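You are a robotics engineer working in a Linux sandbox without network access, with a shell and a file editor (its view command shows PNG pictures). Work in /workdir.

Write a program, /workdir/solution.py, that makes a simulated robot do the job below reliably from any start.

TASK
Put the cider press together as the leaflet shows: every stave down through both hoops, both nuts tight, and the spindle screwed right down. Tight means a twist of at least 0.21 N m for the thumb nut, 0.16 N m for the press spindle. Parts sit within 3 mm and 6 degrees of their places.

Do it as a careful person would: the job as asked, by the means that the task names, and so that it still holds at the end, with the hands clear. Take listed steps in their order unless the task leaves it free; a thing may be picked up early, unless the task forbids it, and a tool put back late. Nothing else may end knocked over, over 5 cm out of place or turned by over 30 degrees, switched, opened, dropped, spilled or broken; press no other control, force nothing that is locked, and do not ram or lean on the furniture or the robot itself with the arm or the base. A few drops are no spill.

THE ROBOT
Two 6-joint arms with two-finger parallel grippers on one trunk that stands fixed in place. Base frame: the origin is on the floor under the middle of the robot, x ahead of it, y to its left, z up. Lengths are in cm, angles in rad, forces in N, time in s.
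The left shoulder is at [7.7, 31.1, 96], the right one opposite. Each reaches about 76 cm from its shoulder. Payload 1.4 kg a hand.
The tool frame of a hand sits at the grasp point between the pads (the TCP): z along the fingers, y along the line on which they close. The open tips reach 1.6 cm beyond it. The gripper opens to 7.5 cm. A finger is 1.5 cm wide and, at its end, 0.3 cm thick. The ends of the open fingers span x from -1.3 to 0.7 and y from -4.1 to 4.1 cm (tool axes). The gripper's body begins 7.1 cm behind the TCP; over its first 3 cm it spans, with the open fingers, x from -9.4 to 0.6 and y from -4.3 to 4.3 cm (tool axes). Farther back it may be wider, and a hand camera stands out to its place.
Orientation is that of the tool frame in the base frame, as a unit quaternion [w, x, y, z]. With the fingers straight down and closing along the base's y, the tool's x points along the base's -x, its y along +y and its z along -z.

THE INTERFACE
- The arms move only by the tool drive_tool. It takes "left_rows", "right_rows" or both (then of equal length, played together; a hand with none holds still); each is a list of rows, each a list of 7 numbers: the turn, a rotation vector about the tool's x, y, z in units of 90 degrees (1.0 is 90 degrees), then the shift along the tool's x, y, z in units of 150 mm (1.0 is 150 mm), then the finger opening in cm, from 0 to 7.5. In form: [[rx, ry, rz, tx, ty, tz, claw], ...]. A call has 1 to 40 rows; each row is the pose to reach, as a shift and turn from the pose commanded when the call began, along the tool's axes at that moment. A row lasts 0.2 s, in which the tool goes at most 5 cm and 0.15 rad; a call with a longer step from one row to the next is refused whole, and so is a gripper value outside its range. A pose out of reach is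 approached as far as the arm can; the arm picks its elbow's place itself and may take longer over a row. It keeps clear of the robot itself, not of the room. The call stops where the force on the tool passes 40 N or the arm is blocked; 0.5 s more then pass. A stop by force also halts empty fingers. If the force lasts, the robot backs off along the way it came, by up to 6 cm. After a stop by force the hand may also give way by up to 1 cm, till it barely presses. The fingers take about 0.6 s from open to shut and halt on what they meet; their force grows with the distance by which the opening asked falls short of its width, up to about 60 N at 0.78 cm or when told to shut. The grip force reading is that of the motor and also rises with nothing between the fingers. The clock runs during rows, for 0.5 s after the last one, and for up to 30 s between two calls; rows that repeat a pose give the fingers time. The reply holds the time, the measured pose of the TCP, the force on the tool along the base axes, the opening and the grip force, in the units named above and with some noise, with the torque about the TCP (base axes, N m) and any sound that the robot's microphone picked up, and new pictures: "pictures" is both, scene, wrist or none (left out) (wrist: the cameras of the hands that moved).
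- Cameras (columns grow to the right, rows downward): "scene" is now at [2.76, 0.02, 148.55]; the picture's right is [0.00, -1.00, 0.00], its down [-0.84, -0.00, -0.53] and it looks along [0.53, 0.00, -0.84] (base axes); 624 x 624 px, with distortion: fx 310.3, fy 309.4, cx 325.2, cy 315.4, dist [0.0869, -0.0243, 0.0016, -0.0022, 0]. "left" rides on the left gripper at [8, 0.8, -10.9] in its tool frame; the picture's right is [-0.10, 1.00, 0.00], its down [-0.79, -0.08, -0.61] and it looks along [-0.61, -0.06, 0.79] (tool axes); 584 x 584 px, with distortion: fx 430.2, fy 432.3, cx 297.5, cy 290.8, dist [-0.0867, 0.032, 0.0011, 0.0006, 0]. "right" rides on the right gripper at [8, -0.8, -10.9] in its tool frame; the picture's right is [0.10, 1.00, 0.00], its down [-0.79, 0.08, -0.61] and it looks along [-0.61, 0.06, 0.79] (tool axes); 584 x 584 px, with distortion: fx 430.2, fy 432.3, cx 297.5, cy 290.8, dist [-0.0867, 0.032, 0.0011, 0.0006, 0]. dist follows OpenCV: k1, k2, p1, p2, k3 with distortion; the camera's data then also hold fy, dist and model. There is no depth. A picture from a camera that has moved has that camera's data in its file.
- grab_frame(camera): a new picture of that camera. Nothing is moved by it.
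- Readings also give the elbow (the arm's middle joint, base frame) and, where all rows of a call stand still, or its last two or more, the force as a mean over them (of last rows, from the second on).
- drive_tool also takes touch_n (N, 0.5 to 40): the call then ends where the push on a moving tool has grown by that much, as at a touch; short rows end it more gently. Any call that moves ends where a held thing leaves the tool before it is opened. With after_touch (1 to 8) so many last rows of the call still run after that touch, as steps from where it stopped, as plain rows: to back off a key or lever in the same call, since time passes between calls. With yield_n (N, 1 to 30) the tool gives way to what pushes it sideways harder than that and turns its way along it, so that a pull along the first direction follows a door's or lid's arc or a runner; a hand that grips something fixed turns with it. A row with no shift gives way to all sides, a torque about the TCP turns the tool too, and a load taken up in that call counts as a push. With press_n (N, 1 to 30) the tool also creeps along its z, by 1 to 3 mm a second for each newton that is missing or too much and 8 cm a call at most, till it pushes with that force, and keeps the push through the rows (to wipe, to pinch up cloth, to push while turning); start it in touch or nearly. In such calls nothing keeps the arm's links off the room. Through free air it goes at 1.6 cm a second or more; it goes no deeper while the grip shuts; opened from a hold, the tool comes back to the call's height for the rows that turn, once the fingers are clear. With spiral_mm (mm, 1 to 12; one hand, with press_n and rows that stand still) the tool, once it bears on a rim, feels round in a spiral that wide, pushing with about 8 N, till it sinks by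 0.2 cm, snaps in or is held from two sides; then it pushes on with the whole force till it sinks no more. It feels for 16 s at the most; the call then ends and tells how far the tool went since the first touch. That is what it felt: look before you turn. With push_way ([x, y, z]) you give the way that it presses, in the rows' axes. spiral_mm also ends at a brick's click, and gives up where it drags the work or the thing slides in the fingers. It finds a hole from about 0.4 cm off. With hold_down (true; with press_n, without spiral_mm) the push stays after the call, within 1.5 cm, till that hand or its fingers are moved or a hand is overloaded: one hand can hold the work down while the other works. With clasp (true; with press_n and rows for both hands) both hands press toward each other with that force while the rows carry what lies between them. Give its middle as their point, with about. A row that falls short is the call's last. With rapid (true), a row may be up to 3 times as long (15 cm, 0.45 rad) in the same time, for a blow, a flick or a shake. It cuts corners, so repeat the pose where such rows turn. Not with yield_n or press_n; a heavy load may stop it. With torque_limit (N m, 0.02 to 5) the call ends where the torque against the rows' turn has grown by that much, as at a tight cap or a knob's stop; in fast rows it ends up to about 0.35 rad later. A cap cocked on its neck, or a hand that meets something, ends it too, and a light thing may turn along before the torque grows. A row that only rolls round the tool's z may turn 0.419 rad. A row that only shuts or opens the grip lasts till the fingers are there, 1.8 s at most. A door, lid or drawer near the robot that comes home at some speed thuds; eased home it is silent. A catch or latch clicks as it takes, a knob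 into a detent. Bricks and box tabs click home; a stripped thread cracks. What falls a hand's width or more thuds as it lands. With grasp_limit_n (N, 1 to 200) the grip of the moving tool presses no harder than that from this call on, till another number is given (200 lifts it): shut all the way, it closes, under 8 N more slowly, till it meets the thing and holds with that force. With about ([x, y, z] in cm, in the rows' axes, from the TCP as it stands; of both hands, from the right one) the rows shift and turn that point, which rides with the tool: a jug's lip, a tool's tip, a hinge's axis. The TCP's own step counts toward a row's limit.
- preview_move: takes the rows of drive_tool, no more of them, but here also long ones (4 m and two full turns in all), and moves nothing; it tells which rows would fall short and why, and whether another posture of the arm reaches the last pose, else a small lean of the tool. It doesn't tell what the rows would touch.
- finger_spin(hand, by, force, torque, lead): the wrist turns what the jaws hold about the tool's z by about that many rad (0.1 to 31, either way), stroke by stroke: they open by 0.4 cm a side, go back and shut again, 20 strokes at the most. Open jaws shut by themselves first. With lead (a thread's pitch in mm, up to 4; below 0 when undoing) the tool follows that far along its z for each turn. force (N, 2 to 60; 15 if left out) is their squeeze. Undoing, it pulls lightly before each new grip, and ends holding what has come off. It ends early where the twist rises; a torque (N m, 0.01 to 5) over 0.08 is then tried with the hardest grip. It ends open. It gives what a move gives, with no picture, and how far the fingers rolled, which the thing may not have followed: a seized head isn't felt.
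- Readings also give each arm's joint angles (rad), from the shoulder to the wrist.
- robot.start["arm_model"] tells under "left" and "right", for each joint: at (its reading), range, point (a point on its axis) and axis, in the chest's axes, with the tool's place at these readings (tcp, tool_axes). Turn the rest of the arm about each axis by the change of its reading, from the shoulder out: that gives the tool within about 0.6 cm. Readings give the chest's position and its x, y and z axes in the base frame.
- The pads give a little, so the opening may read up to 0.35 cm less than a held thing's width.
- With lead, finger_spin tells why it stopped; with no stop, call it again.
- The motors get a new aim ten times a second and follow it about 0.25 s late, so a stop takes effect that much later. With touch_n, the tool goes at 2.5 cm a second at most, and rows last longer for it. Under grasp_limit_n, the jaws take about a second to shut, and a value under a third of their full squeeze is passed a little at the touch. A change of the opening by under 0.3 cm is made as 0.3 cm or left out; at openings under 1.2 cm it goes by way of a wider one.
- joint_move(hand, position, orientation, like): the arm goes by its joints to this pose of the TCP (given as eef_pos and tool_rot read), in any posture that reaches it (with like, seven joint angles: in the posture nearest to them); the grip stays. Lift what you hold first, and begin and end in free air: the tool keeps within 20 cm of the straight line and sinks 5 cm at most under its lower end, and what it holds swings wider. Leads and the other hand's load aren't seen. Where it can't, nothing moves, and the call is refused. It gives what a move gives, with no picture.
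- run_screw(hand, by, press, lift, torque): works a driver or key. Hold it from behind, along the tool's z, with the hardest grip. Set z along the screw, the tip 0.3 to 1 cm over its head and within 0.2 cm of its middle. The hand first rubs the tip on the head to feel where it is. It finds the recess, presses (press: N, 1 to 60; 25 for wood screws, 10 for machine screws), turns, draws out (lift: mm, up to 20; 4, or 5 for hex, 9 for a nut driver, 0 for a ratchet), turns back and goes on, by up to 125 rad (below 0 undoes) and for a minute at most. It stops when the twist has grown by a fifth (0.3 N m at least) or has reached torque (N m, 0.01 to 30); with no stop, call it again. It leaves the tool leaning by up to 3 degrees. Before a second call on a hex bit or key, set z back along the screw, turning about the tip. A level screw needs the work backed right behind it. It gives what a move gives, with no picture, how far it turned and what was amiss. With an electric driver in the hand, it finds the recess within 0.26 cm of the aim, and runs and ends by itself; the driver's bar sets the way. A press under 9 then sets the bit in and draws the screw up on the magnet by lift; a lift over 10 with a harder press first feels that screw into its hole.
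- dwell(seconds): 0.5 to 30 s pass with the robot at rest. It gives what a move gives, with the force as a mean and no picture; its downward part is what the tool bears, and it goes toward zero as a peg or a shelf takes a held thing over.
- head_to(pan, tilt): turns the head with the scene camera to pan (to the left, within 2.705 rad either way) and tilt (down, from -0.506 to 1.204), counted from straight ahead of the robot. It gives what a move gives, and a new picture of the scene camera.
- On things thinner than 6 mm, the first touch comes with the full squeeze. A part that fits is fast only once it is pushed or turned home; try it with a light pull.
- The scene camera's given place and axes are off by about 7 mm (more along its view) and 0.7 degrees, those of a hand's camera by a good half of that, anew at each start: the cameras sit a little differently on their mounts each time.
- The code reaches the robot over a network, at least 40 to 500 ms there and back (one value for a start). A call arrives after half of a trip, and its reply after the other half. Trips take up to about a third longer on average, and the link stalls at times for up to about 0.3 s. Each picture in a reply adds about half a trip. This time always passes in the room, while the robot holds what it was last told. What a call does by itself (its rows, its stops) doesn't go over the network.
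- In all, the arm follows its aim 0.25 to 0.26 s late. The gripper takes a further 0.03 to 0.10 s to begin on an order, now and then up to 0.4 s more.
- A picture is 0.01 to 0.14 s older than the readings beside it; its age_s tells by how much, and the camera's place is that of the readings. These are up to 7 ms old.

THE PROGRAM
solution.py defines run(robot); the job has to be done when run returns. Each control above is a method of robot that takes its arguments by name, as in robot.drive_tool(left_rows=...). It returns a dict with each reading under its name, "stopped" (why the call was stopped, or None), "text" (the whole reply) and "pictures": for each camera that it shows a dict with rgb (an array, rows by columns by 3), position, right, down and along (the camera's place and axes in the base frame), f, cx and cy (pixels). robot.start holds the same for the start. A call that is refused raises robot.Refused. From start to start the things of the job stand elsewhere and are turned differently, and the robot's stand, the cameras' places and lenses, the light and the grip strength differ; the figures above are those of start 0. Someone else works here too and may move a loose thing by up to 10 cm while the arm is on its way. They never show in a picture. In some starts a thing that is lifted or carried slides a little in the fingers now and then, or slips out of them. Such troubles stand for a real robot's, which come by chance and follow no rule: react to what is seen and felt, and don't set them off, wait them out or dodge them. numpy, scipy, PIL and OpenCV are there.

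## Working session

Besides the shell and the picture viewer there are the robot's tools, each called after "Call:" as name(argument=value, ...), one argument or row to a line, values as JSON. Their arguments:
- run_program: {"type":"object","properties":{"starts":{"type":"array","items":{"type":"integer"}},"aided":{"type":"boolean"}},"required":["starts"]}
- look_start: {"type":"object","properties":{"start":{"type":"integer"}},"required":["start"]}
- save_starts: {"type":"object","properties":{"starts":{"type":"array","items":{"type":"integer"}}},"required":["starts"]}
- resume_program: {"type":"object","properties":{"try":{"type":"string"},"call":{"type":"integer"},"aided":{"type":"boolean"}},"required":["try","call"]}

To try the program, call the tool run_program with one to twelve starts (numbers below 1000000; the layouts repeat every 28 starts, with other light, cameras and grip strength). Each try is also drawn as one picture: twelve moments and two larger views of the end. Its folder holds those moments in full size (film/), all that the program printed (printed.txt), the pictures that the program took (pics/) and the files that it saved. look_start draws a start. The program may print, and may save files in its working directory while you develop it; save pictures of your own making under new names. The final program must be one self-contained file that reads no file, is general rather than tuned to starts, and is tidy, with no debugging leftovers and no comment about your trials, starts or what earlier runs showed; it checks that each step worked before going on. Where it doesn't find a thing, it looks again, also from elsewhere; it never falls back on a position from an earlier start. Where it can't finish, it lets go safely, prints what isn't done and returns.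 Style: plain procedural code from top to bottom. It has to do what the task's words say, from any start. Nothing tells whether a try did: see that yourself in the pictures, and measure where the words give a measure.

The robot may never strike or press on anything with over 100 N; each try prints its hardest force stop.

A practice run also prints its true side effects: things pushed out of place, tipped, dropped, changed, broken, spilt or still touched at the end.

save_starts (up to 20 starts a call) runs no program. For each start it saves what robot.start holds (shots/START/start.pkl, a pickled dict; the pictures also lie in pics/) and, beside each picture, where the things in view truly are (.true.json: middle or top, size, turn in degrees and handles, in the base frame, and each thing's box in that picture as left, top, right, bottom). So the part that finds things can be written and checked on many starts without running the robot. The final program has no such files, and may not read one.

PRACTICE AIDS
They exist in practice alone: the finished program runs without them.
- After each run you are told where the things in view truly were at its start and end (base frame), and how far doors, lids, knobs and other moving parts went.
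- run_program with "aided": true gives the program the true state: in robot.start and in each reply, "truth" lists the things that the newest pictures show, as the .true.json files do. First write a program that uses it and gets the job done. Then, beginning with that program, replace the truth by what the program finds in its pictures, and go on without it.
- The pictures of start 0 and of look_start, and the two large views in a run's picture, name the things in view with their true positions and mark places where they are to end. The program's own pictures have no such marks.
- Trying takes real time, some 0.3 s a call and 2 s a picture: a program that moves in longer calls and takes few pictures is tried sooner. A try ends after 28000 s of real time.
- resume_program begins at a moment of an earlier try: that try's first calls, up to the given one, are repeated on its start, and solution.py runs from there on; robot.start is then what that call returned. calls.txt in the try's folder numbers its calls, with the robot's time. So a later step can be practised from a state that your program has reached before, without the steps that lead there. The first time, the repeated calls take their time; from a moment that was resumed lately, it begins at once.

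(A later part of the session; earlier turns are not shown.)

Call:
run_program(
  starts=[144,200,196,197,201,203,205,207,208,209,210,222],
  aided=true,
)

```text
start 144: the program ran to its end; ended at 2193 s after 1077 calls; force stops 0; side effects: none; picture: runs/035_start144/film.png
truly, at the start (base frame, cm): press pan middle [64.9, -1.3, 83.0], turned -88.0 degrees; hoop frame middle [65.2, -25.3, 77.1], turned -102.0 degrees; stave middle [46.5, 34.9, 79.1], turned -87.0 degrees; stave middle [46.7, 30.3, 79.1], turned -87.0 degrees; stave middle [47.0, 25.7, 79.1], turned -87.0 degrees; stave middle [47.2, 21.1, 79.1], turned -87.0 degrees; stave middle [47.5, 16.5, 79.1], turned -87.0 degrees; stave middle [51.7, 35.2, 79.1], turned -87.0 degrees; stave middle [51.9, 30.6, 79.1], turned -87.0 degrees; stave middle [52.2, 26.0, 79.1], turned -87.0 degrees; stave middle [52.4, 21.4, 79.1], turned -87.0 degrees; stave middle [52.7, 16.8, 79.1], turned -87.0 degrees; wooden plunger middle [44.9, -11.3, 79.2], turned -39.0 degrees; crossbeam middle [72.4, 40.6, 75.1], turned -70.0 degrees; spacer sleeve middle [79.6, -13.2, 76.8], turned -77.0 degrees; spacer sleeve middle [42.3, -26.8, 76.8], turned 47.0 degrees
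truly, at the end (base frame, cm): press pan middle [51.1, 0.2, 83.0], turned -82.0 degrees; hoop frame middle [52.5, 0.4, 80.1], turned -82.0 degrees; stave middle [51.8, 5.3, 81.5], turned -172.0 degrees; stave middle [57.4, -0.5, 81.5], turned -100.0 degrees; stave middle [53.2, -4.5, 81.5], turned 8.0 degrees; stave middle [57.0, 2.6, 81.5], turned -65.0 degrees; stave middle [54.8, 4.8, 81.5], turned -28.0 degrees; stave middle [47.9, -1.8, 81.5], turned 116.0 degrees; stave middle [50.1, -4.0, 81.5], turned -28.0 degrees; stave middle [56.0, -3.2, 81.5], turned -136.0 degrees; stave middle [47.6, 1.2, 81.5], turned -100.0 degrees; stave middle [49.0, 4.0, 81.5], turned -136.0 degrees; wooden plunger middle [52.4, 0.3, 82.2], turned -2.0 degrees; crossbeam middle [52.4, 0.4, 89.9], turned -82.0 degrees; spacer sleeve middle [53.6, -8.0, 86.0], turned -103.0 degrees; spacer sleeve middle [51.2, 8.7, 86.0], turned 128.0 degrees
Trouble: the spindle does not go in
The press is put together.

start 200: the program ran to its end; ended at 2489 s after 1065 calls; force stops 0; side effects: none; picture: runs/035_start200/film.png
truly, at the start (base frame, cm): press pan middle [64.9, -1.3, 83.0], turned -88.0 degrees; hoop frame middle [65.2, -25.3, 77.1], turned -102.0 degrees; stave middle [46.5, 34.9, 79.1], turned -87.0 degrees; stave middle [46.7, 30.3, 79.1], turned -87.0 degrees; stave middle [47.0, 25.7, 79.1], turned -87.0 degrees; stave middle [47.2, 21.1, 79.1], turned -87.0 degrees; stave middle [47.5, 16.5, 79.1], turned -87.0 degrees; stave middle [51.7, 35.2, 79.1], turned -87.0 degrees; stave middle [51.9, 30.6, 79.1], turned -87.0 degrees; stave middle [52.2, 26.0, 79.1], turned -87.0 degrees; stave middle [52.4, 21.4, 79.1], turned -87.0 degrees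; stave middle [52.7, 16.8, 79.1], turned -87.0 degrees; wooden plunger middle [44.9, -11.3, 79.2], turned -39.0 degrees; crossbeam middle [72.4, 40.6, 75.1], turned -70.0 degrees; spacer sleeve middle [79.6, -13.2, 76.8], turned -77.0 degrees; spacer sleeve middle [42.3, -26.8, 76.8], turned 47.0 degrees
truly, at the end (base frame, cm): press pan middle [50.7, -0.7, 83.0], turned -91.0 degrees; hoop frame middle [52.1, -0.6, 80.1], turned -91.0 degrees; stave middle [56.9, 0.8, 81.5], turned -73.0 degrees; stave middle [56.8, -2.3, 81.5], turned -109.0 degrees; stave middle [55.0, -4.7, 81.5], turned -145.0 degrees; stave middle [52.1, -5.6, 81.5], turned -1.0 degrees; stave middle [55.1, 3.4, 81.5], turned -36.0 degrees; stave middle [47.4, 1.0, 81.5], turned -109.0 degrees; stave middle [49.3, 3.5, 81.5], turned -145.0 degrees; stave middle [49.2, -4.6, 81.5], turned -37.0 degrees; stave middle [52.2, 4.4, 81.5], turned -1.0 degrees; stave middle [47.4, -2.1, 81.5], turned -73.0 degrees; wooden plunger middle [52.0, -0.7, 82.2], turned -54.0 degrees; crossbeam middle [52.0, -0.8, 89.9], turned 89.0 degrees; spacer sleeve middle [52.0, -9.1, 86.0], turned -19.0 degrees; spacer sleeve middle [52.1, 7.8, 86.0], turned -3.0 degrees
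The press is put together.

start 196: the program ran to its end; ended at 2173 s after 928 calls; force stops 0; side effects: none; picture: runs/035_start196/film.png
truly, at the start (base frame, cm): press pan middle [66.3, -6.1, 83.0], turned -86.0 degrees; hoop frame middle [70.4, -37.1, 77.1], turned 87.0 degrees; stave middle [47.2, 31.9, 79.1], turned -83.0 degrees; stave middle [47.7, 27.3, 79.1], turned -83.0 degrees; stave middle [48.3, 22.7, 79.1], turned -83.0 degrees; stave middle [48.8, 18.2, 79.1], turned -83.0 degrees; stave middle [49.3, 13.6, 79.1], turned -83.0 degrees; stave middle [52.3, 32.5, 79.1], turned -83.0 degrees; stave middle [52.9, 27.9, 79.1], turned -83.0 degrees; stave middle [53.4, 23.4, 79.1], turned -83.0 degrees; stave middle [54.0, 18.8, 79.1], turned -83.0 degrees; stave middle [54.5, 14.2, 79.1], turned -83.0 degrees; wooden plunger middle [44.4, -12.8, 79.2], turned -105.0 degrees; crossbeam middle [72.3, 31.3, 75.1], turned -80.0 degrees; spacer sleeve middle [62.3, -24.0, 76.8], turned -54.0 degrees; spacer sleeve middle [49.2, -51.3, 76.8], turned 119.0 degrees
truly, at the end (base frame, cm): press pan middle [50.4, -5.5, 83.0], turned -95.0 degrees; hoop frame middle [51.9, -5.7, 80.1], turned 85.0 degrees; stave middle [47.3, -3.6, 81.5], turned -113.0 degrees; stave middle [54.4, -9.9, 81.5], turned -149.0 degrees; stave middle [51.4, -10.6, 81.5], turned -5.0 degrees; stave middle [55.2, -1.9, 81.5], turned -42.0 degrees; stave middle [56.7, -4.5, 81.5], turned -77.0 degrees; stave middle [47.0, -6.8, 81.5], turned -77.0 degrees; stave middle [48.6, -9.4, 81.5], turned -42.0 degrees; stave middle [56.5, -7.6, 81.5], turned -113.0 degrees; stave middle [49.3, -1.3, 81.5], turned -150.0 degrees; stave middle [52.4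, -0.7, 81.5], turned -5.0 degrees; wooden plunger middle [51.9, -5.7, 82.2], turned -79.0 degrees; crossbeam middle [51.8, -5.7, 89.9], turned -96.0 degrees; spacer sleeve middle [51.1, -14.1, 86.0], turned -90.0 degrees; spacer sleeve middle [52.7, 2.8, 86.0], turned -141.0 degrees
The press is put together.

start 197: the program ran to its end; ended at 1731 s after 885 calls; force stops 0; side effects: none; picture: runs/035_start197/film.png
truly, at the start (base frame, cm): press pan middle [54.4, 4.3, 83.0], turned 176.0 degrees; hoop frame middle [69.4, -21.5, 77.1], turned -83.0 degrees; stave middle [49.2, 44.0, 79.1], turned -92.0 degrees; stave middle [49.0, 39.4, 79.1], turned -92.0 degrees; stave middle [48.9, 34.8, 79.1], turned -92.0 degrees; stave middle [48.8, 30.2, 79.1], turned -92.0 degrees; stave middle [48.6, 25.6, 79.1], turned -92.0 degrees; stave middle [54.4, 43.9, 79.1], turned -92.0 degrees; stave middle [54.2, 39.3, 79.1], turned -92.0 degrees; stave middle [54.1, 34.7, 79.1], turned -92.0 degrees; stave middle [54.0, 30.1, 79.1], turned -92.0 degrees; stave middle [53.8, 25.5, 79.1], turned -92.0 degrees; wooden plunger middle [44.9, -36.3, 79.2], turned 137.0 degrees; crossbeam middle [72.2, 43.3, 75.1], turned 80.0 degrees; spacer sleeve middle [72.1, -1.1, 76.8], turned 12.0 degrees; spacer sleeve middle [58.4, -15.6, 76.8], turned 165.0 degrees
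truly, at the end (base frame, cm): press pan middle [54.4, 4.3, 83.0], turned 176.0 degrees; hoop frame middle [54.3, 2.8, 80.1], turned -5.0 degrees; stave middle [58.6, 5.4, 81.5], turned 121.0 degrees; stave middle [58.1, -0.4, 81.5], turned -130.0 degrees; stave middle [55.5, -2.0, 81.5], turned -166.0 degrees; stave middle [50.5, 6.1, 81.5], turned -131.0 degrees; stave middle [50.0, 0.2, 81.5], turned -58.0 degrees; stave middle [52.4, -1.8, 81.5], turned 157.0 degrees; stave middle [56.2, 7.5, 81.5], turned 158.0 degrees; stave middle [53.2, 7.7, 81.5], turned -166.0 degrees; stave middle [59.3, 2.5, 81.5], turned -94.0 degrees; stave middle [49.3, 3.2, 81.5], turned -94.0 degrees; wooden plunger middle [54.3, 2.9, 82.2], turned -108.0 degrees; crossbeam middle [54.2, 2.9, 89.9], turned -4.0 degrees; spacer sleeve middle [45.9, 3.6, 86.0], turned -78.0 degrees; thumb nut middle [62.8, 2.2, 91.4], turned -156.0 degrees
The press is put together.

start 201: the program ran to its end; ended at 1769 s after 793 calls; force stops 0; side effects: none; picture: runs/035_start201/film.png
truly, at the start (base frame, cm): press pan middle [56.4, -4.0, 83.0], turned -94.0 degrees; hoop frame middle [58.0, -34.1, 77.1], turned -82.0 degrees; stave middle [46.5, 38.1, 79.1], turned -101.0 degrees; stave middle [45.7, 33.6, 79.1], turned -101.0 degrees; stave middle [44.8, 29.1, 79.1], turned -101.0 degrees; stave middle [44.0, 24.5, 79.1], turned -101.0 degrees; stave middle [43.1, 20.0, 79.1], turned -101.0 degrees; stave middle [51.6, 37.2, 79.1], turned -101.0 degrees; stave middle [50.8, 32.6, 79.1], turned -101.0 degrees; stave middle [49.9, 28.1, 79.1], turned -101.0 degrees; stave middle [49.1, 23.6, 79.1], turned -101.0 degrees; stave middle [48.2, 19.1, 79.1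], turned -101.0 degrees; wooden plunger middle [37.8, -10.8, 79.2], turned -138.0 degrees; crossbeam middle [68.3, 30.0, 75.1], turned -44.0 degrees; spacer sleeve middle [40.3, -21.6, 76.8], turned 114.0 degrees; spacer sleeve middle [46.7, -26.3, 76.8], turned 145.0 degrees
truly, at the end (base frame, cm): press pan middle [42.7, 4.0, 83.0], turned -64.0 degrees; hoop frame middle [44.0, 4.5, 80.1], turned -64.0 degrees; stave middle [39.6, 6.9, 81.5], turned 62.0 degrees; stave middle [49.0, 5.2, 81.5], turned 98.0 degrees; stave middle [47.6, 8.0, 81.5], turned 134.0 degrees; stave middle [48.4, 2.2, 81.5], turned -118.0 degrees; stave middle [46.1, 0.0, 81.5], turned -154.0 degrees; stave middle [43.1, -0.4, 81.5], turned 170.0 degrees; stave middle [39.1, 3.9, 81.5], turned 98.0 degrees; stave middle [40.4, 1.1, 81.5], turned 134.0 degrees; stave middle [44.9, 9.4, 81.5], turned -10.0 degrees; stave middle [41.9, 9.1, 81.5], turned -155.0 degrees; wooden plunger middle [44.0, 4.6, 82.2], turned 143.0 degrees; crossbeam middle [43.9, 4.6, 89.9], turned -64.0 degrees; spacer sleeve middle [47.7, -3.1, 86.0], turned 123.0 degrees; spacer sleeve middle [40.3, 12.3, 86.0], turned -114.0 degrees
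The press is put together.

start 203: the program ran to its end; ended at 2145 s after 985 calls; force stops 0; side effects: none; picture: runs/035_start203/film.png
truly, at the start (base frame, cm): press pan middle [54.5, 2.9, 83.0], turned -25.0 degrees; hoop frame middle [67.9, -21.1, 77.1], turned 180.0 degrees; stave middle [48.1, 40.6, 79.1], turned -83.0 degrees; stave middle [48.6, 36.1, 79.1], turned -83.0 degrees; stave middle [49.2, 31.5, 79.1], turned -83.0 degrees; stave middle [49.7, 26.9, 79.1], turned -83.0 degrees; stave middle [50.2, 22.3, 79.1], turned -83.0 degrees; stave middle [53.2, 41.2, 79.1], turned -83.0 degrees; stave middle [53.8, 36.7, 79.1], turned -83.0 degrees; stave middle [54.3, 32.1, 79.1], turned -83.0 degrees; stave middle [54.9, 27.5, 79.1], turned -83.0 degrees; stave middle [55.4, 23.0, 79.1], turned -83.0 degrees; wooden plunger middle [48.6, -17.3, 79.2], turned -84.0 degrees; crossbeam middle [68.0, 39.3, 75.1], turned -44.0 degrees; spacer sleeve middle [45.7, -37.1, 76.8], turned 109.0 degrees; spacer sleeve middle [63.9, -35.7, 76.8], turned 26.0 degrees
truly, at the end (base frame, cm): press pan middle [49.8, 5.1, 83.0], turned -93.0 degrees; hoop frame middle [51.2, 5.0, 80.1], turned -92.0 degrees; stave middle [48.4, 9.2, 81.5], turned -146.0 degrees; stave middle [54.3, 8.9, 81.5], turned -38.0 degrees; stave middle [55.9, 3.3, 81.5], turned -111.0 degrees; stave middle [51.0, 0.0, 81.5], turned -2.0 degrees; stave middle [46.5, 6.7, 81.5], turned -110.0 degrees; stave middle [53.9, 0.8, 81.5], turned -147.0 degrees; stave middle [46.4, 3.6, 81.5], turned -74.0 degrees; stave middle [48.1, 1.0, 81.5], turned -38.0 degrees; stave middle [51.4, 10.0, 81.5], turned -2.0 degrees; wooden plunger middle [51.3, 4.9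, 82.2], turned -16.0 degrees; crossbeam middle [51.3, 5.2, 89.9], turned -93.0 degrees; spacer sleeve middle [51.6, 13.6, 86.0], turned 123.0 degrees; spacer sleeve middle [50.8, -3.4, 86.0], turned 52.0 degrees; thumb nut middle [50.8, -3.4, 91.4], turned 14.0 degrees
Trouble: I cannot reach to put in the spindle
Trouble: I cannot reach to put in the spindle
Trouble: I cannot reach to put in the spindle
Trouble: I cannot reach to put in the spindle
Trouble: I cannot reach to put in the spindle
Not done: spindle not in place, spindle not tight

start 205: the program ran to its end; ended at 1739 s after 859 calls; force stops 1, the hardest at 40 N; side effects: none; picture: runs/035_start205/film.png
truly, at the start (base frame, cm): press pan middle [63.9, 3.1, 83.0], turned -89.0 degrees; stave middle [50.1, 41.2, 79.1], turned -100.0 degrees; stave middle [49.3, 36.7, 79.1], turned -100.0 degrees; stave middle [48.6, 32.1, 79.1], turned -100.0 degrees; stave middle [47.8, 27.6, 79.1], turned -100.0 degrees; stave middle [47.0, 23.1, 79.1], turned -100.0 degrees; stave middle [55.2, 40.3, 79.1], turned -100.0 degrees; stave middle [54.5, 35.8, 79.1], turned -100.0 degrees; stave middle [53.7, 31.3, 79.1], turned -100.0 degrees; stave middle [52.9, 26.7, 79.1], turned -100.0 degrees; stave middle [52.2, 22.2, 79.1], turned -100.0 degrees; wooden plunger middle [48.4, 4.9, 79.2], turned 8.0 degrees; crossbeam middle [63.7, 26.9, 75.1], turned 99.0 degrees; spacer sleeve middle [47.4, -10.6, 76.8], turned 103.0 degrees; thumb nut middle [47.6, -40.3, 74.8], turned 132.0 degrees; press spindle middle [75.3, 23.9, 78.6], turned -10.0 degrees
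truly, at the end (base frame, cm): press pan middle [51.3, 3.8, 83.0], turned -85.0 degrees; hoop frame middle [52.8, 3.9, 80.1], turned -85.0 degrees; stave middle [53.3, -1.1, 81.5], turned -175.0 degrees; stave middle [57.4, 5.8, 81.5], turned 113.0 degrees; stave middle [48.0, 5.0, 81.5], turned -103.0 degrees; stave middle [56.1, 0.1, 81.5], turned -138.0 degrees; stave middle [57.7, 2.8, 81.5], turned -103.0 degrees; stave middle [52.3, 8.8, 81.5], turned -175.0 degrees; stave middle [49.5, 7.6, 81.5], turned -139.0 degrees; stave middle [55.3, 8.2, 81.5], turned 149.0 degrees; stave middle [48.2, 1.9, 81.5], turned 113.0 degrees; stave middle [50.3, -0.4, 81.5], turned -31.0 degrees; wooden plunger middle [52.7, 3.9, 82.2], turned 43.0 degrees; crossbeam middle [52.7, 3.9, 89.9], turned 96.0 degrees; spacer sleeve middle [53.5, -4.6, 86.0], turned 108.0 degrees; spacer sleeve middle [52.0, 12.4, 86.0], turned 75.0 degrees
The press is put together.

start 207: the program ran to its end; ended at 1862 s after 777 calls; force stops 0; side effects: none; picture: runs/035_start207/film.png
truly, at the start (base frame, cm): press pan middle [42.6, -40.3, 83.0], turned -57.0 degrees; hoop frame middle [29.6, -63.2, 77.1], turned -144.0 degrees; stave middle [59.5, -5.1, 79.1], turned -145.0 degrees; stave middle [55.7, -7.8, 79.1], turned -145.0 degrees; stave middle [52.0, -10.4, 79.1], turned -145.0 degrees; stave middle [48.2, -13.0, 79.1], turned -145.0 degrees; stave middle [44.4, -15.6, 79.1], turned -145.0 degrees; stave middle [62.5, -9.4, 79.1], turned -145.0 degrees; stave middle [58.7, -12.0, 79.1], turned -145.0 degrees; stave middle [54.9, -14.7, 79.1], turned -145.0 degrees; stave middle [51.1, -17.3, 79.1], turned -145.0 degrees; stave middle [47.4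, -19.9, 79.1], turned -145.0 degrees; wooden plunger middle [21.1, -45.2, 79.2], turned 173.0 degrees; crossbeam middle [71.9, -15.0, 75.1], turned -133.0 degrees; spacer sleeve middle [16.3, -70.7, 76.8], turned 126.0 degrees; spacer sleeve middle [4.8, -64.0, 76.8], turned -139.0 degrees
truly, at the end (base frame, cm): press pan middle [42.6, -40.3, 83.0], turned -57.0 degrees; hoop frame middle [43.9, -39.6, 80.1], turned -57.0 degrees; stave middle [47.0, -35.6, 81.5], turned 141.0 degrees; stave middle [40.8, -43.4, 81.5], turned 141.0 degrees; stave middle [39.3, -37.7, 81.5], turned -111.0 degrees; stave middle [48.5, -41.3, 81.5], turned -111.0 degrees; stave middle [41.2, -35.3, 81.5], turned -147.0 degrees; stave middle [43.7, -44.5, 81.5], turned 176.0 degrees; stave middle [48.7, -38.2, 81.5], turned 105.0 degrees; stave middle [44.1, -34.5, 81.5], turned 177.0 degrees; stave middle [39.0, -40.8, 81.5], turned 105.0 degrees; stave middle [46.7, -43.7, 81.5], turned -147.0 degrees; wooden plunger middle [43.7, -39.6, 82.2], turned 146.0 degrees; crossbeam middle [43.8, -39.5, 89.9], turned 124.0 degrees; spacer sleeve middle [39.1, -32.5, 86.0], turned -91.0 degrees; thumb nut middle [48.5, -46.6, 91.4], turned 33.0 degrees
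The press is put together.

start 208: the program ran to its end; ended at 1633 s after 770 calls; force stops 0; side effects: none; picture: runs/035_start208/film.png
truly, at the start (base frame, cm): press pan middle [47.6, 22.0, 83.0], turned -179.0 degrees; hoop frame middle [65.5, -11.2, 77.1], turned 100.0 degrees; stave middle [39.9, 55.6, 79.1], turned -90.0 degrees; stave middle [39.8, 51.0, 79.1], turned -90.0 degrees; stave middle [39.8, 46.4, 79.1], turned -90.0 degrees; stave middle [39.8, 41.8, 79.1], turned -90.0 degrees; stave middle [39.7, 37.2, 79.1], turned -90.0 degrees; stave middle [45.1, 55.6, 79.1], turned -90.0 degrees; stave middle [45.0, 51.0, 79.1], turned -90.0 degrees; stave middle [45.0, 46.4, 79.1], turned -90.0 degrees; stave middle [45.0, 41.8, 79.1], turned -90.0 degrees; stave middle [44.9, 37.2, 79.1], turned -90.0 degrees; wooden plunger middle [49.8, 5.5, 79.2], turned 16.0 degrees; crossbeam middle [65.6, 52.0, 75.1], turned -152.0 degrees; spacer sleeve middle [38.3, -24.7, 76.8], turned -22.0 degrees; spacer sleeve middle [52.5, -6.5, 76.8], turned -39.0 degrees
truly, at the end (base frame, cm): press pan middle [47.6, 22.0, 83.0], turned -179.0 degrees; hoop frame middle [47.6, 20.6, 80.1], turned -179.0 degrees; stave middle [51.5, 23.6, 81.5], turned 127.0 degrees; stave middle [52.6, 20.8, 81.5], turned -88.0 degrees; stave middle [42.6, 20.5, 81.5], turned -89.0 degrees; stave middle [51.7, 17.8, 81.5], turned -125.0 degrees; stave middle [49.0, 25.4, 81.5], turned 163.0 degrees; stave middle [43.4, 23.5, 81.5], turned -125.0 degrees; stave middle [43.6, 17.6, 81.5], turned 127.0 degrees; stave middle [49.2, 15.9, 81.5], turned -161.0 degrees; stave middle [45.9, 25.3, 81.5], turned -160.0 degrees; stave middle [46.1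, 15.9, 81.5], turned 163.0 degrees; wooden plunger middle [47.5, 20.6, 82.2], turned 106.0 degrees; crossbeam middle [47.5, 20.6, 89.9], turned -179.0 degrees; spacer sleeve middle [39.1, 20.5, 86.0], turned 9.0 degrees; spacer sleeve middle [56.1, 20.8, 86.0], turned -1.0 degrees
Looking again: the nut has slipped out
The press is put together.

start 209: the program ran to its end; ended at 1960 s after 966 calls; force stops 0; side effects: none; picture: runs/035_start209/film.png
truly, at the start (base frame, cm): press pan middle [55.3, 1.5, 83.0], turned 179.0 degrees; hoop frame middle [66.6, -38.8, 77.1], turned -43.0 degrees; stave middle [38.0, 41.2, 79.1], turned -89.0 degrees; stave middle [38.0, 36.6, 79.1], turned -89.0 degrees; stave middle [38.1, 32.0, 79.1], turned -89.0 degrees; stave middle [38.2, 27.4, 79.1], turned -89.0 degrees; stave middle [38.2, 22.8, 79.1], turned -89.0 degrees; stave middle [43.2, 41.3, 79.1], turned -89.0 degrees; stave middle [43.2, 36.7, 79.1], turned -89.0 degrees; stave middle [43.3, 32.1, 79.1], turned -89.0 degrees; stave middle [43.4, 27.5, 79.1], turned -89.0 degrees; stave middle [43.4, 22.9, 79.1], turned -89.0 degrees; wooden plunger middle [35.7, -12.3, 79.2], turned 8.0 degrees; crossbeam middle [59.4, 32.6, 75.1], turned 168.0 degrees; spacer sleeve middle [61.8, -17.3, 76.8], turned -39.0 degrees; spacer sleeve middle [42.1, -39.6, 76.8], turned 5.0 degrees
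truly, at the end (base frame, cm): press pan middle [46.4, 6.5, 83.0], turned 179.0 degrees; hoop frame middle [46.4, 5.1, 80.1], turned -1.0 degrees; stave middle [47.8, 0.4, 81.5], turned -163.0 degrees; stave middle [42.4, 8.2, 81.5], turned -127.0 degrees; stave middle [50.4, 2.1, 81.5], turned -127.0 degrees; stave middle [48.0, 9.8, 81.5], turned -19.0 degrees; stave middle [51.4, 5.0, 81.5], turned -90.0 degrees; stave middle [44.7, 0.4, 81.5], turned 161.0 degrees; stave middle [41.4, 5.2, 81.5], turned 89.0 degrees; stave middle [44.9, 9.9, 81.5], turned -163.0 degrees; stave middle [50.5, 8.0, 81.5], turned -55.0 degrees; stave middle [42.3, 2.3, 81.5], turned -55.0 degrees; wooden plunger middle [46.3, 5.1, 82.2], turned 37.0 degrees; crossbeam middle [46.3, 5.1, 89.9], turned 179.0 degrees; spacer sleeve middle [37.8, 5.3, 86.0], turned -40.0 degrees; thumb nut middle [54.8, 4.9, 91.4], turned -126.0 degrees
Looking again: the nut has slipped out
The press is put together.

start 210: the program ran to its end; ended at 2636 s after 1204 calls; force stops 1, the hardest at 40 N; side effects: cp spindle on the floor; picture: runs/035_start210/film.png
truly, at the start (base frame, cm): press pan middle [58.9, -12.4, 83.0], turned 1.0 degrees; hoop frame middle [67.9, -52.5, 77.1], turned -97.0 degrees; stave middle [48.7, 21.9, 79.1], turned -93.0 degrees; stave middle [48.5, 17.3, 79.1], turned -93.0 degrees; stave middle [48.3, 12.7, 79.1], turned -93.0 degrees; stave middle [48.1, 8.1, 79.1], turned -93.0 degrees; stave middle [47.8, 3.6, 79.1], turned -93.0 degrees; stave middle [53.9, 21.7, 79.1], turned -93.0 degrees; stave middle [53.7, 17.1, 79.1], turned -93.0 degrees; stave middle [53.5, 12.5, 79.1], turned -93.0 degrees; stave middle [53.3,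 7.9, 79.1], turned -93.0 degrees; stave middle [53.0, 3.3, 79.1], turned -93.0 degrees; wooden plunger middle [48.1, -33.8, 79.2], turned -15.0 degrees; crossbeam middle [68.9, 25.1, 75.1], turned 95.0 degrees; spacer sleeve middle [51.4, -46.5, 76.8], turned -1.0 degrees; thumb nut middle [44.1, -57.3, 74.8], turned -113.0 degrees
truly, at the end (base frame, cm): press pan middle [43.8, -14.4, 83.0], turned 68.0 degrees; hoop frame middle [42.5, -13.9, 80.1], turned -112.0 degrees; stave middle [38.6, -10.7, 81.5], turned -130.0 degrees; stave middle [46.4, -17.1, 81.5], turned -130.0 degrees; stave middle [47.5, -14.2, 81.5], turned -94.0 degrees; stave middle [46.7, -11.2, 81.5], turned -58.0 degrees; stave middle [43.8, -18.7, 81.5], turned -166.0 degrees; stave middle [37.5, -13.7, 81.5], turned -93.0 degrees; stave middle [38.3, -16.6, 81.5], turned -58.0 degrees; stave middle [44.4, -9.3, 81.5], turned -21.0 degrees; stave middle [40.7, -18.6, 81.5], turned 158.0 degrees; stave middle [41.3, -9.0, 81.5], turned -165.0 degrees; wooden plunger middle [42.5, -13.9, 82.2], turned 69.0 degrees; crossbeam middle [42.4, -14.0, 89.9], turned 69.0 degrees; spacer sleeve middle [39.3, -21.8, 86.0], turned 22.0 degrees; spacer sleeve middle [45.6, -6.0, 86.0], turned 156.0 degrees
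Trouble: I cannot find the spindle
Trouble: I cannot find the spindle
Trouble: I cannot find the spindle
Trouble: I cannot find the spindle
Trouble: I cannot find the spindle
Not done: spindle not in place, spindle not tight

start 222: the program ran to its end; ended at 1676 s after 777 calls; force stops 0; side effects: none; picture: runs/035_start222/film.png
truly, at the start (base frame, cm): press pan middle [59.7, 29.0, 83.0], turned -26.0 degrees; hoop frame middle [64.9, 2.6, 77.1], turned -77.0 degrees; stave middle [39.0, 68.1, 79.1], turned -80.0 degrees; stave middle [39.9, 63.5, 79.1], turned -80.0 degrees; stave middle [40.7, 59.0, 79.1], turned -80.0 degrees; stave middle [41.5, 54.5, 79.1], turned -80.0 degrees; stave middle [42.3, 50.0, 79.1], turned -80.0 degrees; stave middle [44.2, 69.0, 79.1], turned -80.0 degrees; stave middle [45.0, 64.5, 79.1], turned -80.0 degrees; stave middle [45.8, 59.9, 79.1], turned -80.0 degrees; stave middle [46.6, 55.4, 79.1], turned -80.0 degrees; stave middle [47.4, 50.9, 79.1], turned -80.0 degrees; wooden plunger middle [48.9, 8.3, 79.2], turned -4.0 degrees; crossbeam middle [67.3, 68.7, 75.1], turned 90.0 degrees; spacer sleeve middle [37.9, 22.1, 76.8], turned -75.0 degrees; spacer sleeve middle [42.3, 35.3, 76.8], turned 74.0 degrees
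truly, at the end (base frame, cm): press pan middle [49.9, 30.0, 83.0], turned -34.0 degrees; hoop frame middle [50.7, 31.1, 80.1], turned -34.0 degrees; stave middle [46.7, 28.1, 81.5], turned 128.0 degrees; stave middle [54.8, 28.3, 81.5], turned -124.0 degrees; stave middle [52.1, 35.9, 81.5], turned 164.0 degrees; stave middle [54.7, 34.2, 81.5], turned -52.0 degrees; stave middle [55.7, 31.3, 81.5], turned -88.0 degrees; stave middle [52.4, 26.5, 81.5], turned -160.0 degrees; stave middle [46.6, 34.0, 81.5], turned -124.0 degrees; stave middle [49.3, 26.4, 81.5], turned 164.0 degrees; stave middle [45.7, 31.0, 81.5], turned 92.0 degrees; wooden plunger middle [50.5, 31.2, 82.2], turned 97.0 degrees; crossbeam middle [50.6, 31.2, 89.9], turned -34.0 degrees; spacer sleeve middle [57.7, 26.4, 86.0], turned -93.0 degrees; spacer sleeve middle [43.6, 36.0, 86.0], turned 25.0 degrees; thumb nut middle [57.7, 26.5, 91.4], turned -54.0 degrees
The press is put together.
```

```bash
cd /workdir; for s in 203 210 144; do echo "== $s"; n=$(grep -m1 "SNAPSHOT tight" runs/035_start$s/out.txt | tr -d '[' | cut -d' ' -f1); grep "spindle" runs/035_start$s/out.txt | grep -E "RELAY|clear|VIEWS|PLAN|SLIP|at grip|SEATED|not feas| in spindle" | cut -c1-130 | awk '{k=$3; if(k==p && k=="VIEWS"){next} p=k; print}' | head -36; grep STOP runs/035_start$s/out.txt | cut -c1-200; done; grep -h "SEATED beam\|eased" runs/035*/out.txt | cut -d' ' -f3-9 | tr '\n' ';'
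```

```text
== 203
[58 131] clear spindle False 0 0
[94 229] clear spindle True 40 9
[94 229] RELAY spindle left -0.02 [74.54 13.87 76.31] [56.13 57.83 76.29]
[804 1708]   VIEWS 9 spindle (left left) ()
== 210
[73 146] clear spindle False 0 0
[166 379] clear spindle True 40 7
[166 379] RELAY spindle right -0.14 [73.43 -0.93 76.30] [64.02 -11.08 76.29]
[171 407] at grip spindle [0.02 -0.08 0.17 0.00 -0.01 -0.01] (-4.80 -3.30 2.30)
[872 1813] PLAN spindle right 0.09 1.56 1.40 89.89
[877 1821] at grip spindle [0.08 -0.04 0.05 -0.00 -0.00 -0.00] (-2.10 -0.20 0.50)
[890 1841] in spindle (0.06 2.57 0.01) True
[895 1847] SEATED spindle False (0.00 1.40 0.00)
[901 1866]   VIEWS 14 spindle (right left) ()
[98 214] STOP (right) stopped in row 7 (right hand): the force on the tool passed its limit at 40 N (the readings are from after the stop); the commanded pose is now the me ((-3.30 0.60 0.80))
== 144
[53 122] clear spindle True 0 0
[150 378] clear spindle True 0 0
[930 1871]   VIEWS 11 spindle (left left) ()
[930 1871] RELAY spindle left -0.12 [76.10 16.20 76.25] [53.87 55.91 76.29]
[932 1880] RELAY spindle left -0.32 [76.11 16.19 76.23] [58.16 42.73 76.29]
[934 1885] PLAN spindle left -0.54 4.64 1.40 52.57
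[936 1886] PLAN spindle left -0.87 4.64 1.40 52.57
[938 1888] PLAN spindle left -1.31 4.64 1.40 52.57
[940 1889] PLAN spindle left -1.32 4.64 1.40 52.57
[942 1890] PLAN spindle left -1.11 4.64 1.40 52.57
[944 1892] PLAN spindle left -1.16 4.64 1.40 52.57
[946 1893] PLAN spindle left -1.88 4.64 1.40 52.57
[948 1894] PLAN spindle left -1.81 4.64 1.40 52.57
[950 1896] PLAN spindle left -1.57 4.64 1.40 52.57
[952 1897] PLAN spindle left -1.98 4.64 1.40 52.57
[954 1898] PLAN spindle left -2.06 4.64 1.40 52.57
[962 1918]   VIEWS 12 spindle (left left) ()
[962 1918] RELAY spindle left 0.15 [75.81 15.88 76.43] [63.94 41.96 76.29]
[967 1934] at grip spindle [0.05 -0.04 0.16 -0.00 -0.00 -0.00] (-4.20 0.50 3.50)
[975 1949] PLAN spindle left 0.23 1.56 1.40 89.98
[981 1959]   VIEWS 13 spindle (left left) ()
[981 1959] PLAN spindle left 0.24 4.64 1.40 37.49
[986 1972] at grip spindle [1.66 -0.41 1.59 -0.02 -0.10 0.00] (1.80 -1.70 8.70)
[994 1989]   VIEWS 14 spindle (left left) ()
[994 1989] PLAN spindle left -0.26 4.64 1.40 30.04
[999 2000] at grip spindle [-0.14 0.01 -0.05 0.00 0.01 0.01] (-2.00 -0.90 0.20)
[1015 2027] in spindle (0.07 2.38 0.02) True
[1020 2033] SEATED spindle True (0.13 1.29 0.02)
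eased (0.15 1.42 0.01) (1.40 -0.40 -2.50);SEATED beam True (0.08 0.09 0.01);eased (0.11 1.46 0.00) (4.90 -2.60 -2.20);SEATED beam True (0.11 0.10 0.00);eased (0.04 1.29 0.01) (3.40 -2.90 -3.10);SEATED beam True (0.07 0.07 0.00);eased (0.16 1.64 0.00) (-0.10 0.50 -2.20);SEATED beam True (0.11 0.09 0.01);eased (0.14 1.35 0.01) (2.70 -2.30 -2.50);SEATED beam True (0.07 0.11 0.01);eased (0.04 1.44 0.01) (0.80 -0.60 -3.60);SEATED beam True (0.04 0.10 0.00);eased (0.14 1.36 0.01) (1.20 -0.70 -1.50);SEATED beam True (0.05 0.10 0.00);eased (0.21 1.48 0.01) (-0.60 -1.10 -2.60);SEATED beam True (0.09 0.10 0.00);eased (0.05 1.45 0.01) (0.40 -0.40 -4.00);SEATED beam True (0.06 0.09 0.00);eased (0.07 1.44 0.01) (1.50 -0.50 -2.60);SEATED beam True (0.10 0.09 0.00);eased (0.08 1.51 0.00) (-1.60 -0.60 -2.80);SEATED beam True (0.10 0.08 0.00);eased (0.05 1.48 0.01) (-1.50 0.00 -4.10);SEATED beam True (0.07 0.09 0.00);
```

```bash
cd /workdir; w() { awk -F'[][ ]' -v a=$2 -v b=$3 '$2>=a && $2<=b' runs/$1/out.txt | grep -v " spot\|truth-b" | cut -c1-${4:-130}; }; declare -f w > w.sh; w 035_start210 877 902 | head -40; echo; w 035_start203 94 104 | head -20; w 035_start203 800 812 | head; grep "spot spindle" runs/035_start203/out.txt | awk -F'[][ ]' '$2==804' | head -5
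```

```text
[877 1821] at grip spindle [0.08 -0.04 0.05 -0.00 -0.00 -0.00] (-2.10 -0.20 0.50)
[878 1822] width 1.54 1.56 4.36 55.00
[883 1834]   see246 r+l spi:182/0.79 pan:130/0.56 hoo:208/0.53 sta:40/0.44 sta:5/0.73 sta:22/0.40 sta:40/0.38 sta:31/0.38 sta:4/0.
[886 1836]   see247 r+l spi:182/0.80 pan:133/0.57 hoo:214/0.54 sta:40/0.44 sta:5/0.68 sta:22/0.38 sta:7/0.47 sta:76/0.43 sta:31/0.
[886 1836] over spindle (0.20 4.13 0.01)
[887 1838] near spindle (0.11 3.76 0.01)
[888 1841] felt spindle (0.03 2.56 0.01) (-0.30 -0.60 0.60)
[890 1841]   see248 r+l spi:154/0.71 pan:98/0.58 hoo:228/0.51 sta:78/0.44 sta:5/0.68 sta:22/0.41 sta:25/0.55 sta:90/0.49 sta:31/0.
[890 1841] in spindle (0.06 2.57 0.01) True
[891 1844] down spindle (0.06 1.53 0.01) (-0.10 0.00 -0.10)
[895 1847]   see249 l+r spi:176/0.10 pan:130/0.58 hoo:204/0.52 sta:41/0.46 sta:5/0.70 sta:22/0.35 sta:31/0.36 sta:31/0.34 sta:4/0.
[895 1847]   see250 l+r spi:176/0.10 pan:130/0.58 hoo:203/0.52 sta:41/0.46 sta:5/0.70 sta:22/0.35 sta:31/0.36 sta:31/0.34 sta:4/0.
[895 1847]   see251 l+r spi:184/0.15 pan:130/0.58 hoo:203/0.52 sta:41/0.46 sta:5/0.70 sta:22/0.35 sta:31/0.36 sta:31/0.33 sta:4/0.
[895 1847] SEATED spindle False (0.00 1.40 0.00)
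[898 1858]   see252 r lea:90/0.60 pan:75/0.59 rac:92/0.69 sta:55/0.49 sta:9/0.56 sta:23/0.47 sta:9/0.21 sta:45/0.44 sta:42/0.49 st
[901 1866]   see253 l lea:113/0.35 pan:13/0.57 sta:17/0.45 sta:41/0.43 sta:13/0.36 sta:11/0.45 sta:7/0.11 sta:22/0.43 sta:1/0.35 h
[901 1866]   VIEWS 14 spindle (right left) ()

[94 229]   see41 l lea:138/0.22 hoo:597/0.48 plu:77/0.66 sle:41/0.71 sle:5/0.73 nut:37/0.47 nut:54/0.66 |u|=1.1
[94 229]   VIEWS 3 pan (right left) (((55.00 -6.50 83.00) 0))
[94 229]   see42 l pan:668/0.55 lea:134/0.22 hoo:597/0.48 plu:77/0.66 sle:41/0.72 sle:5/0.73 nut:37/0.47 nut:54/0.68 |u|=0.6
[94 229] pan at [56.59 -4.97 73.97] [0.23 -0.24 -0.00 -0.00 -0.00 -0.04] 16.05
[94 229] DRAGS 0 16.05 ((8.50 [2.33 8.69]) (8.50 [-2.12 2.12]) (-8.50 [-2.33 8.69])) 11.69 ()
[94 229] clear hoop False 0 0
[94 229] clear beam False 0 0
[94 229] clear plunger False 0 0
[94 229] clear spindle True 40 9
[94 229] RELAY spindle left -0.02 [74.54 13.87 76.31] [56.13 57.83 76.29]
[96 253]   see43 l spi:97/0.25 blo:174/0.60 |u|=2.3
[96 253]   see44 l spi:112/0.65 blo:175/0.60 |u|=2.8
[96 253] clear sleeve False 0 0
[96 253] clear sleeve False 0 0
[96 253] clear nut False 0 0
[96 253] clear nut False 0 0
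[96 253] DRAG -8.50 [9.50 16.45 0.00] (left 0.02)
[98 267]   see45 l pan:779/0.51 plu:144/0.69 |u|=1.2
[100 269]   see46 l pan:870/0.49 plu:156/0.64 |u|=2.4
[101 272] at grip pan [0.04 0.03 0.03 0.00 -0.00 0.00] (-2.00 -0.10 0.80)
[800 1702] SNAPSHOT tight call 800 real 3010 cpu 278
[802 1706]   see295 l lea:268/0.40 pan:123/0.66 blo:122/0.61 |u|=2.4
[804 1708]   see296 l lea:184/0.17 blo:118/0.71 |u|=1.5
[804 1708]   VIEWS 9 spindle (left left) ()
[804 1708]   see297 l spi:81/0.72 lea:184/0.17 blo:118/0.76 |u|=0.6
[806 1714]   see298 l lea:182/0.15 blo:118/0.71 |u|=0.7
[808 1716]   see299 l lea:267/0.41 pan:158/0.65 hoo:2/0.06 blo:119/0.62 |u|=2.3
[808 1716]   VIEWS 10 spindle (left left) ()
[808 1716]   see300 l spi:66/0.88 lea:267/0.42 pan:158/0.65 hoo:2/0.07 blo:119/0.68 |u|=1.2
[810 1723]   see301 l lea:183/0.13 blo:114/0.71 nut:2/0.63 |u|=1.0
[804 1708]     spot spindle [76.66 15.18 76.25] yaw 120 tilt 90 0.54 0.41  0.01 
[804 1708]     spot spindle [77.48 15.10 75.60] yaw 131 tilt 73 0.35 0.24  0.08 
[804 1708]     spot spindle [78.86 19.33 75.56] yaw 9 tilt 73 0.25 0.14  -0.28 
[804 1708]     spot spindle [82.17 14.89 76.27] yaw -120 tilt 90 0.31 0.17  1.18 
[804 1708]     spot spindle [82.03 16.06 75.57] yaw -103 tilt 73 0.35 0.22  0.21 
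```

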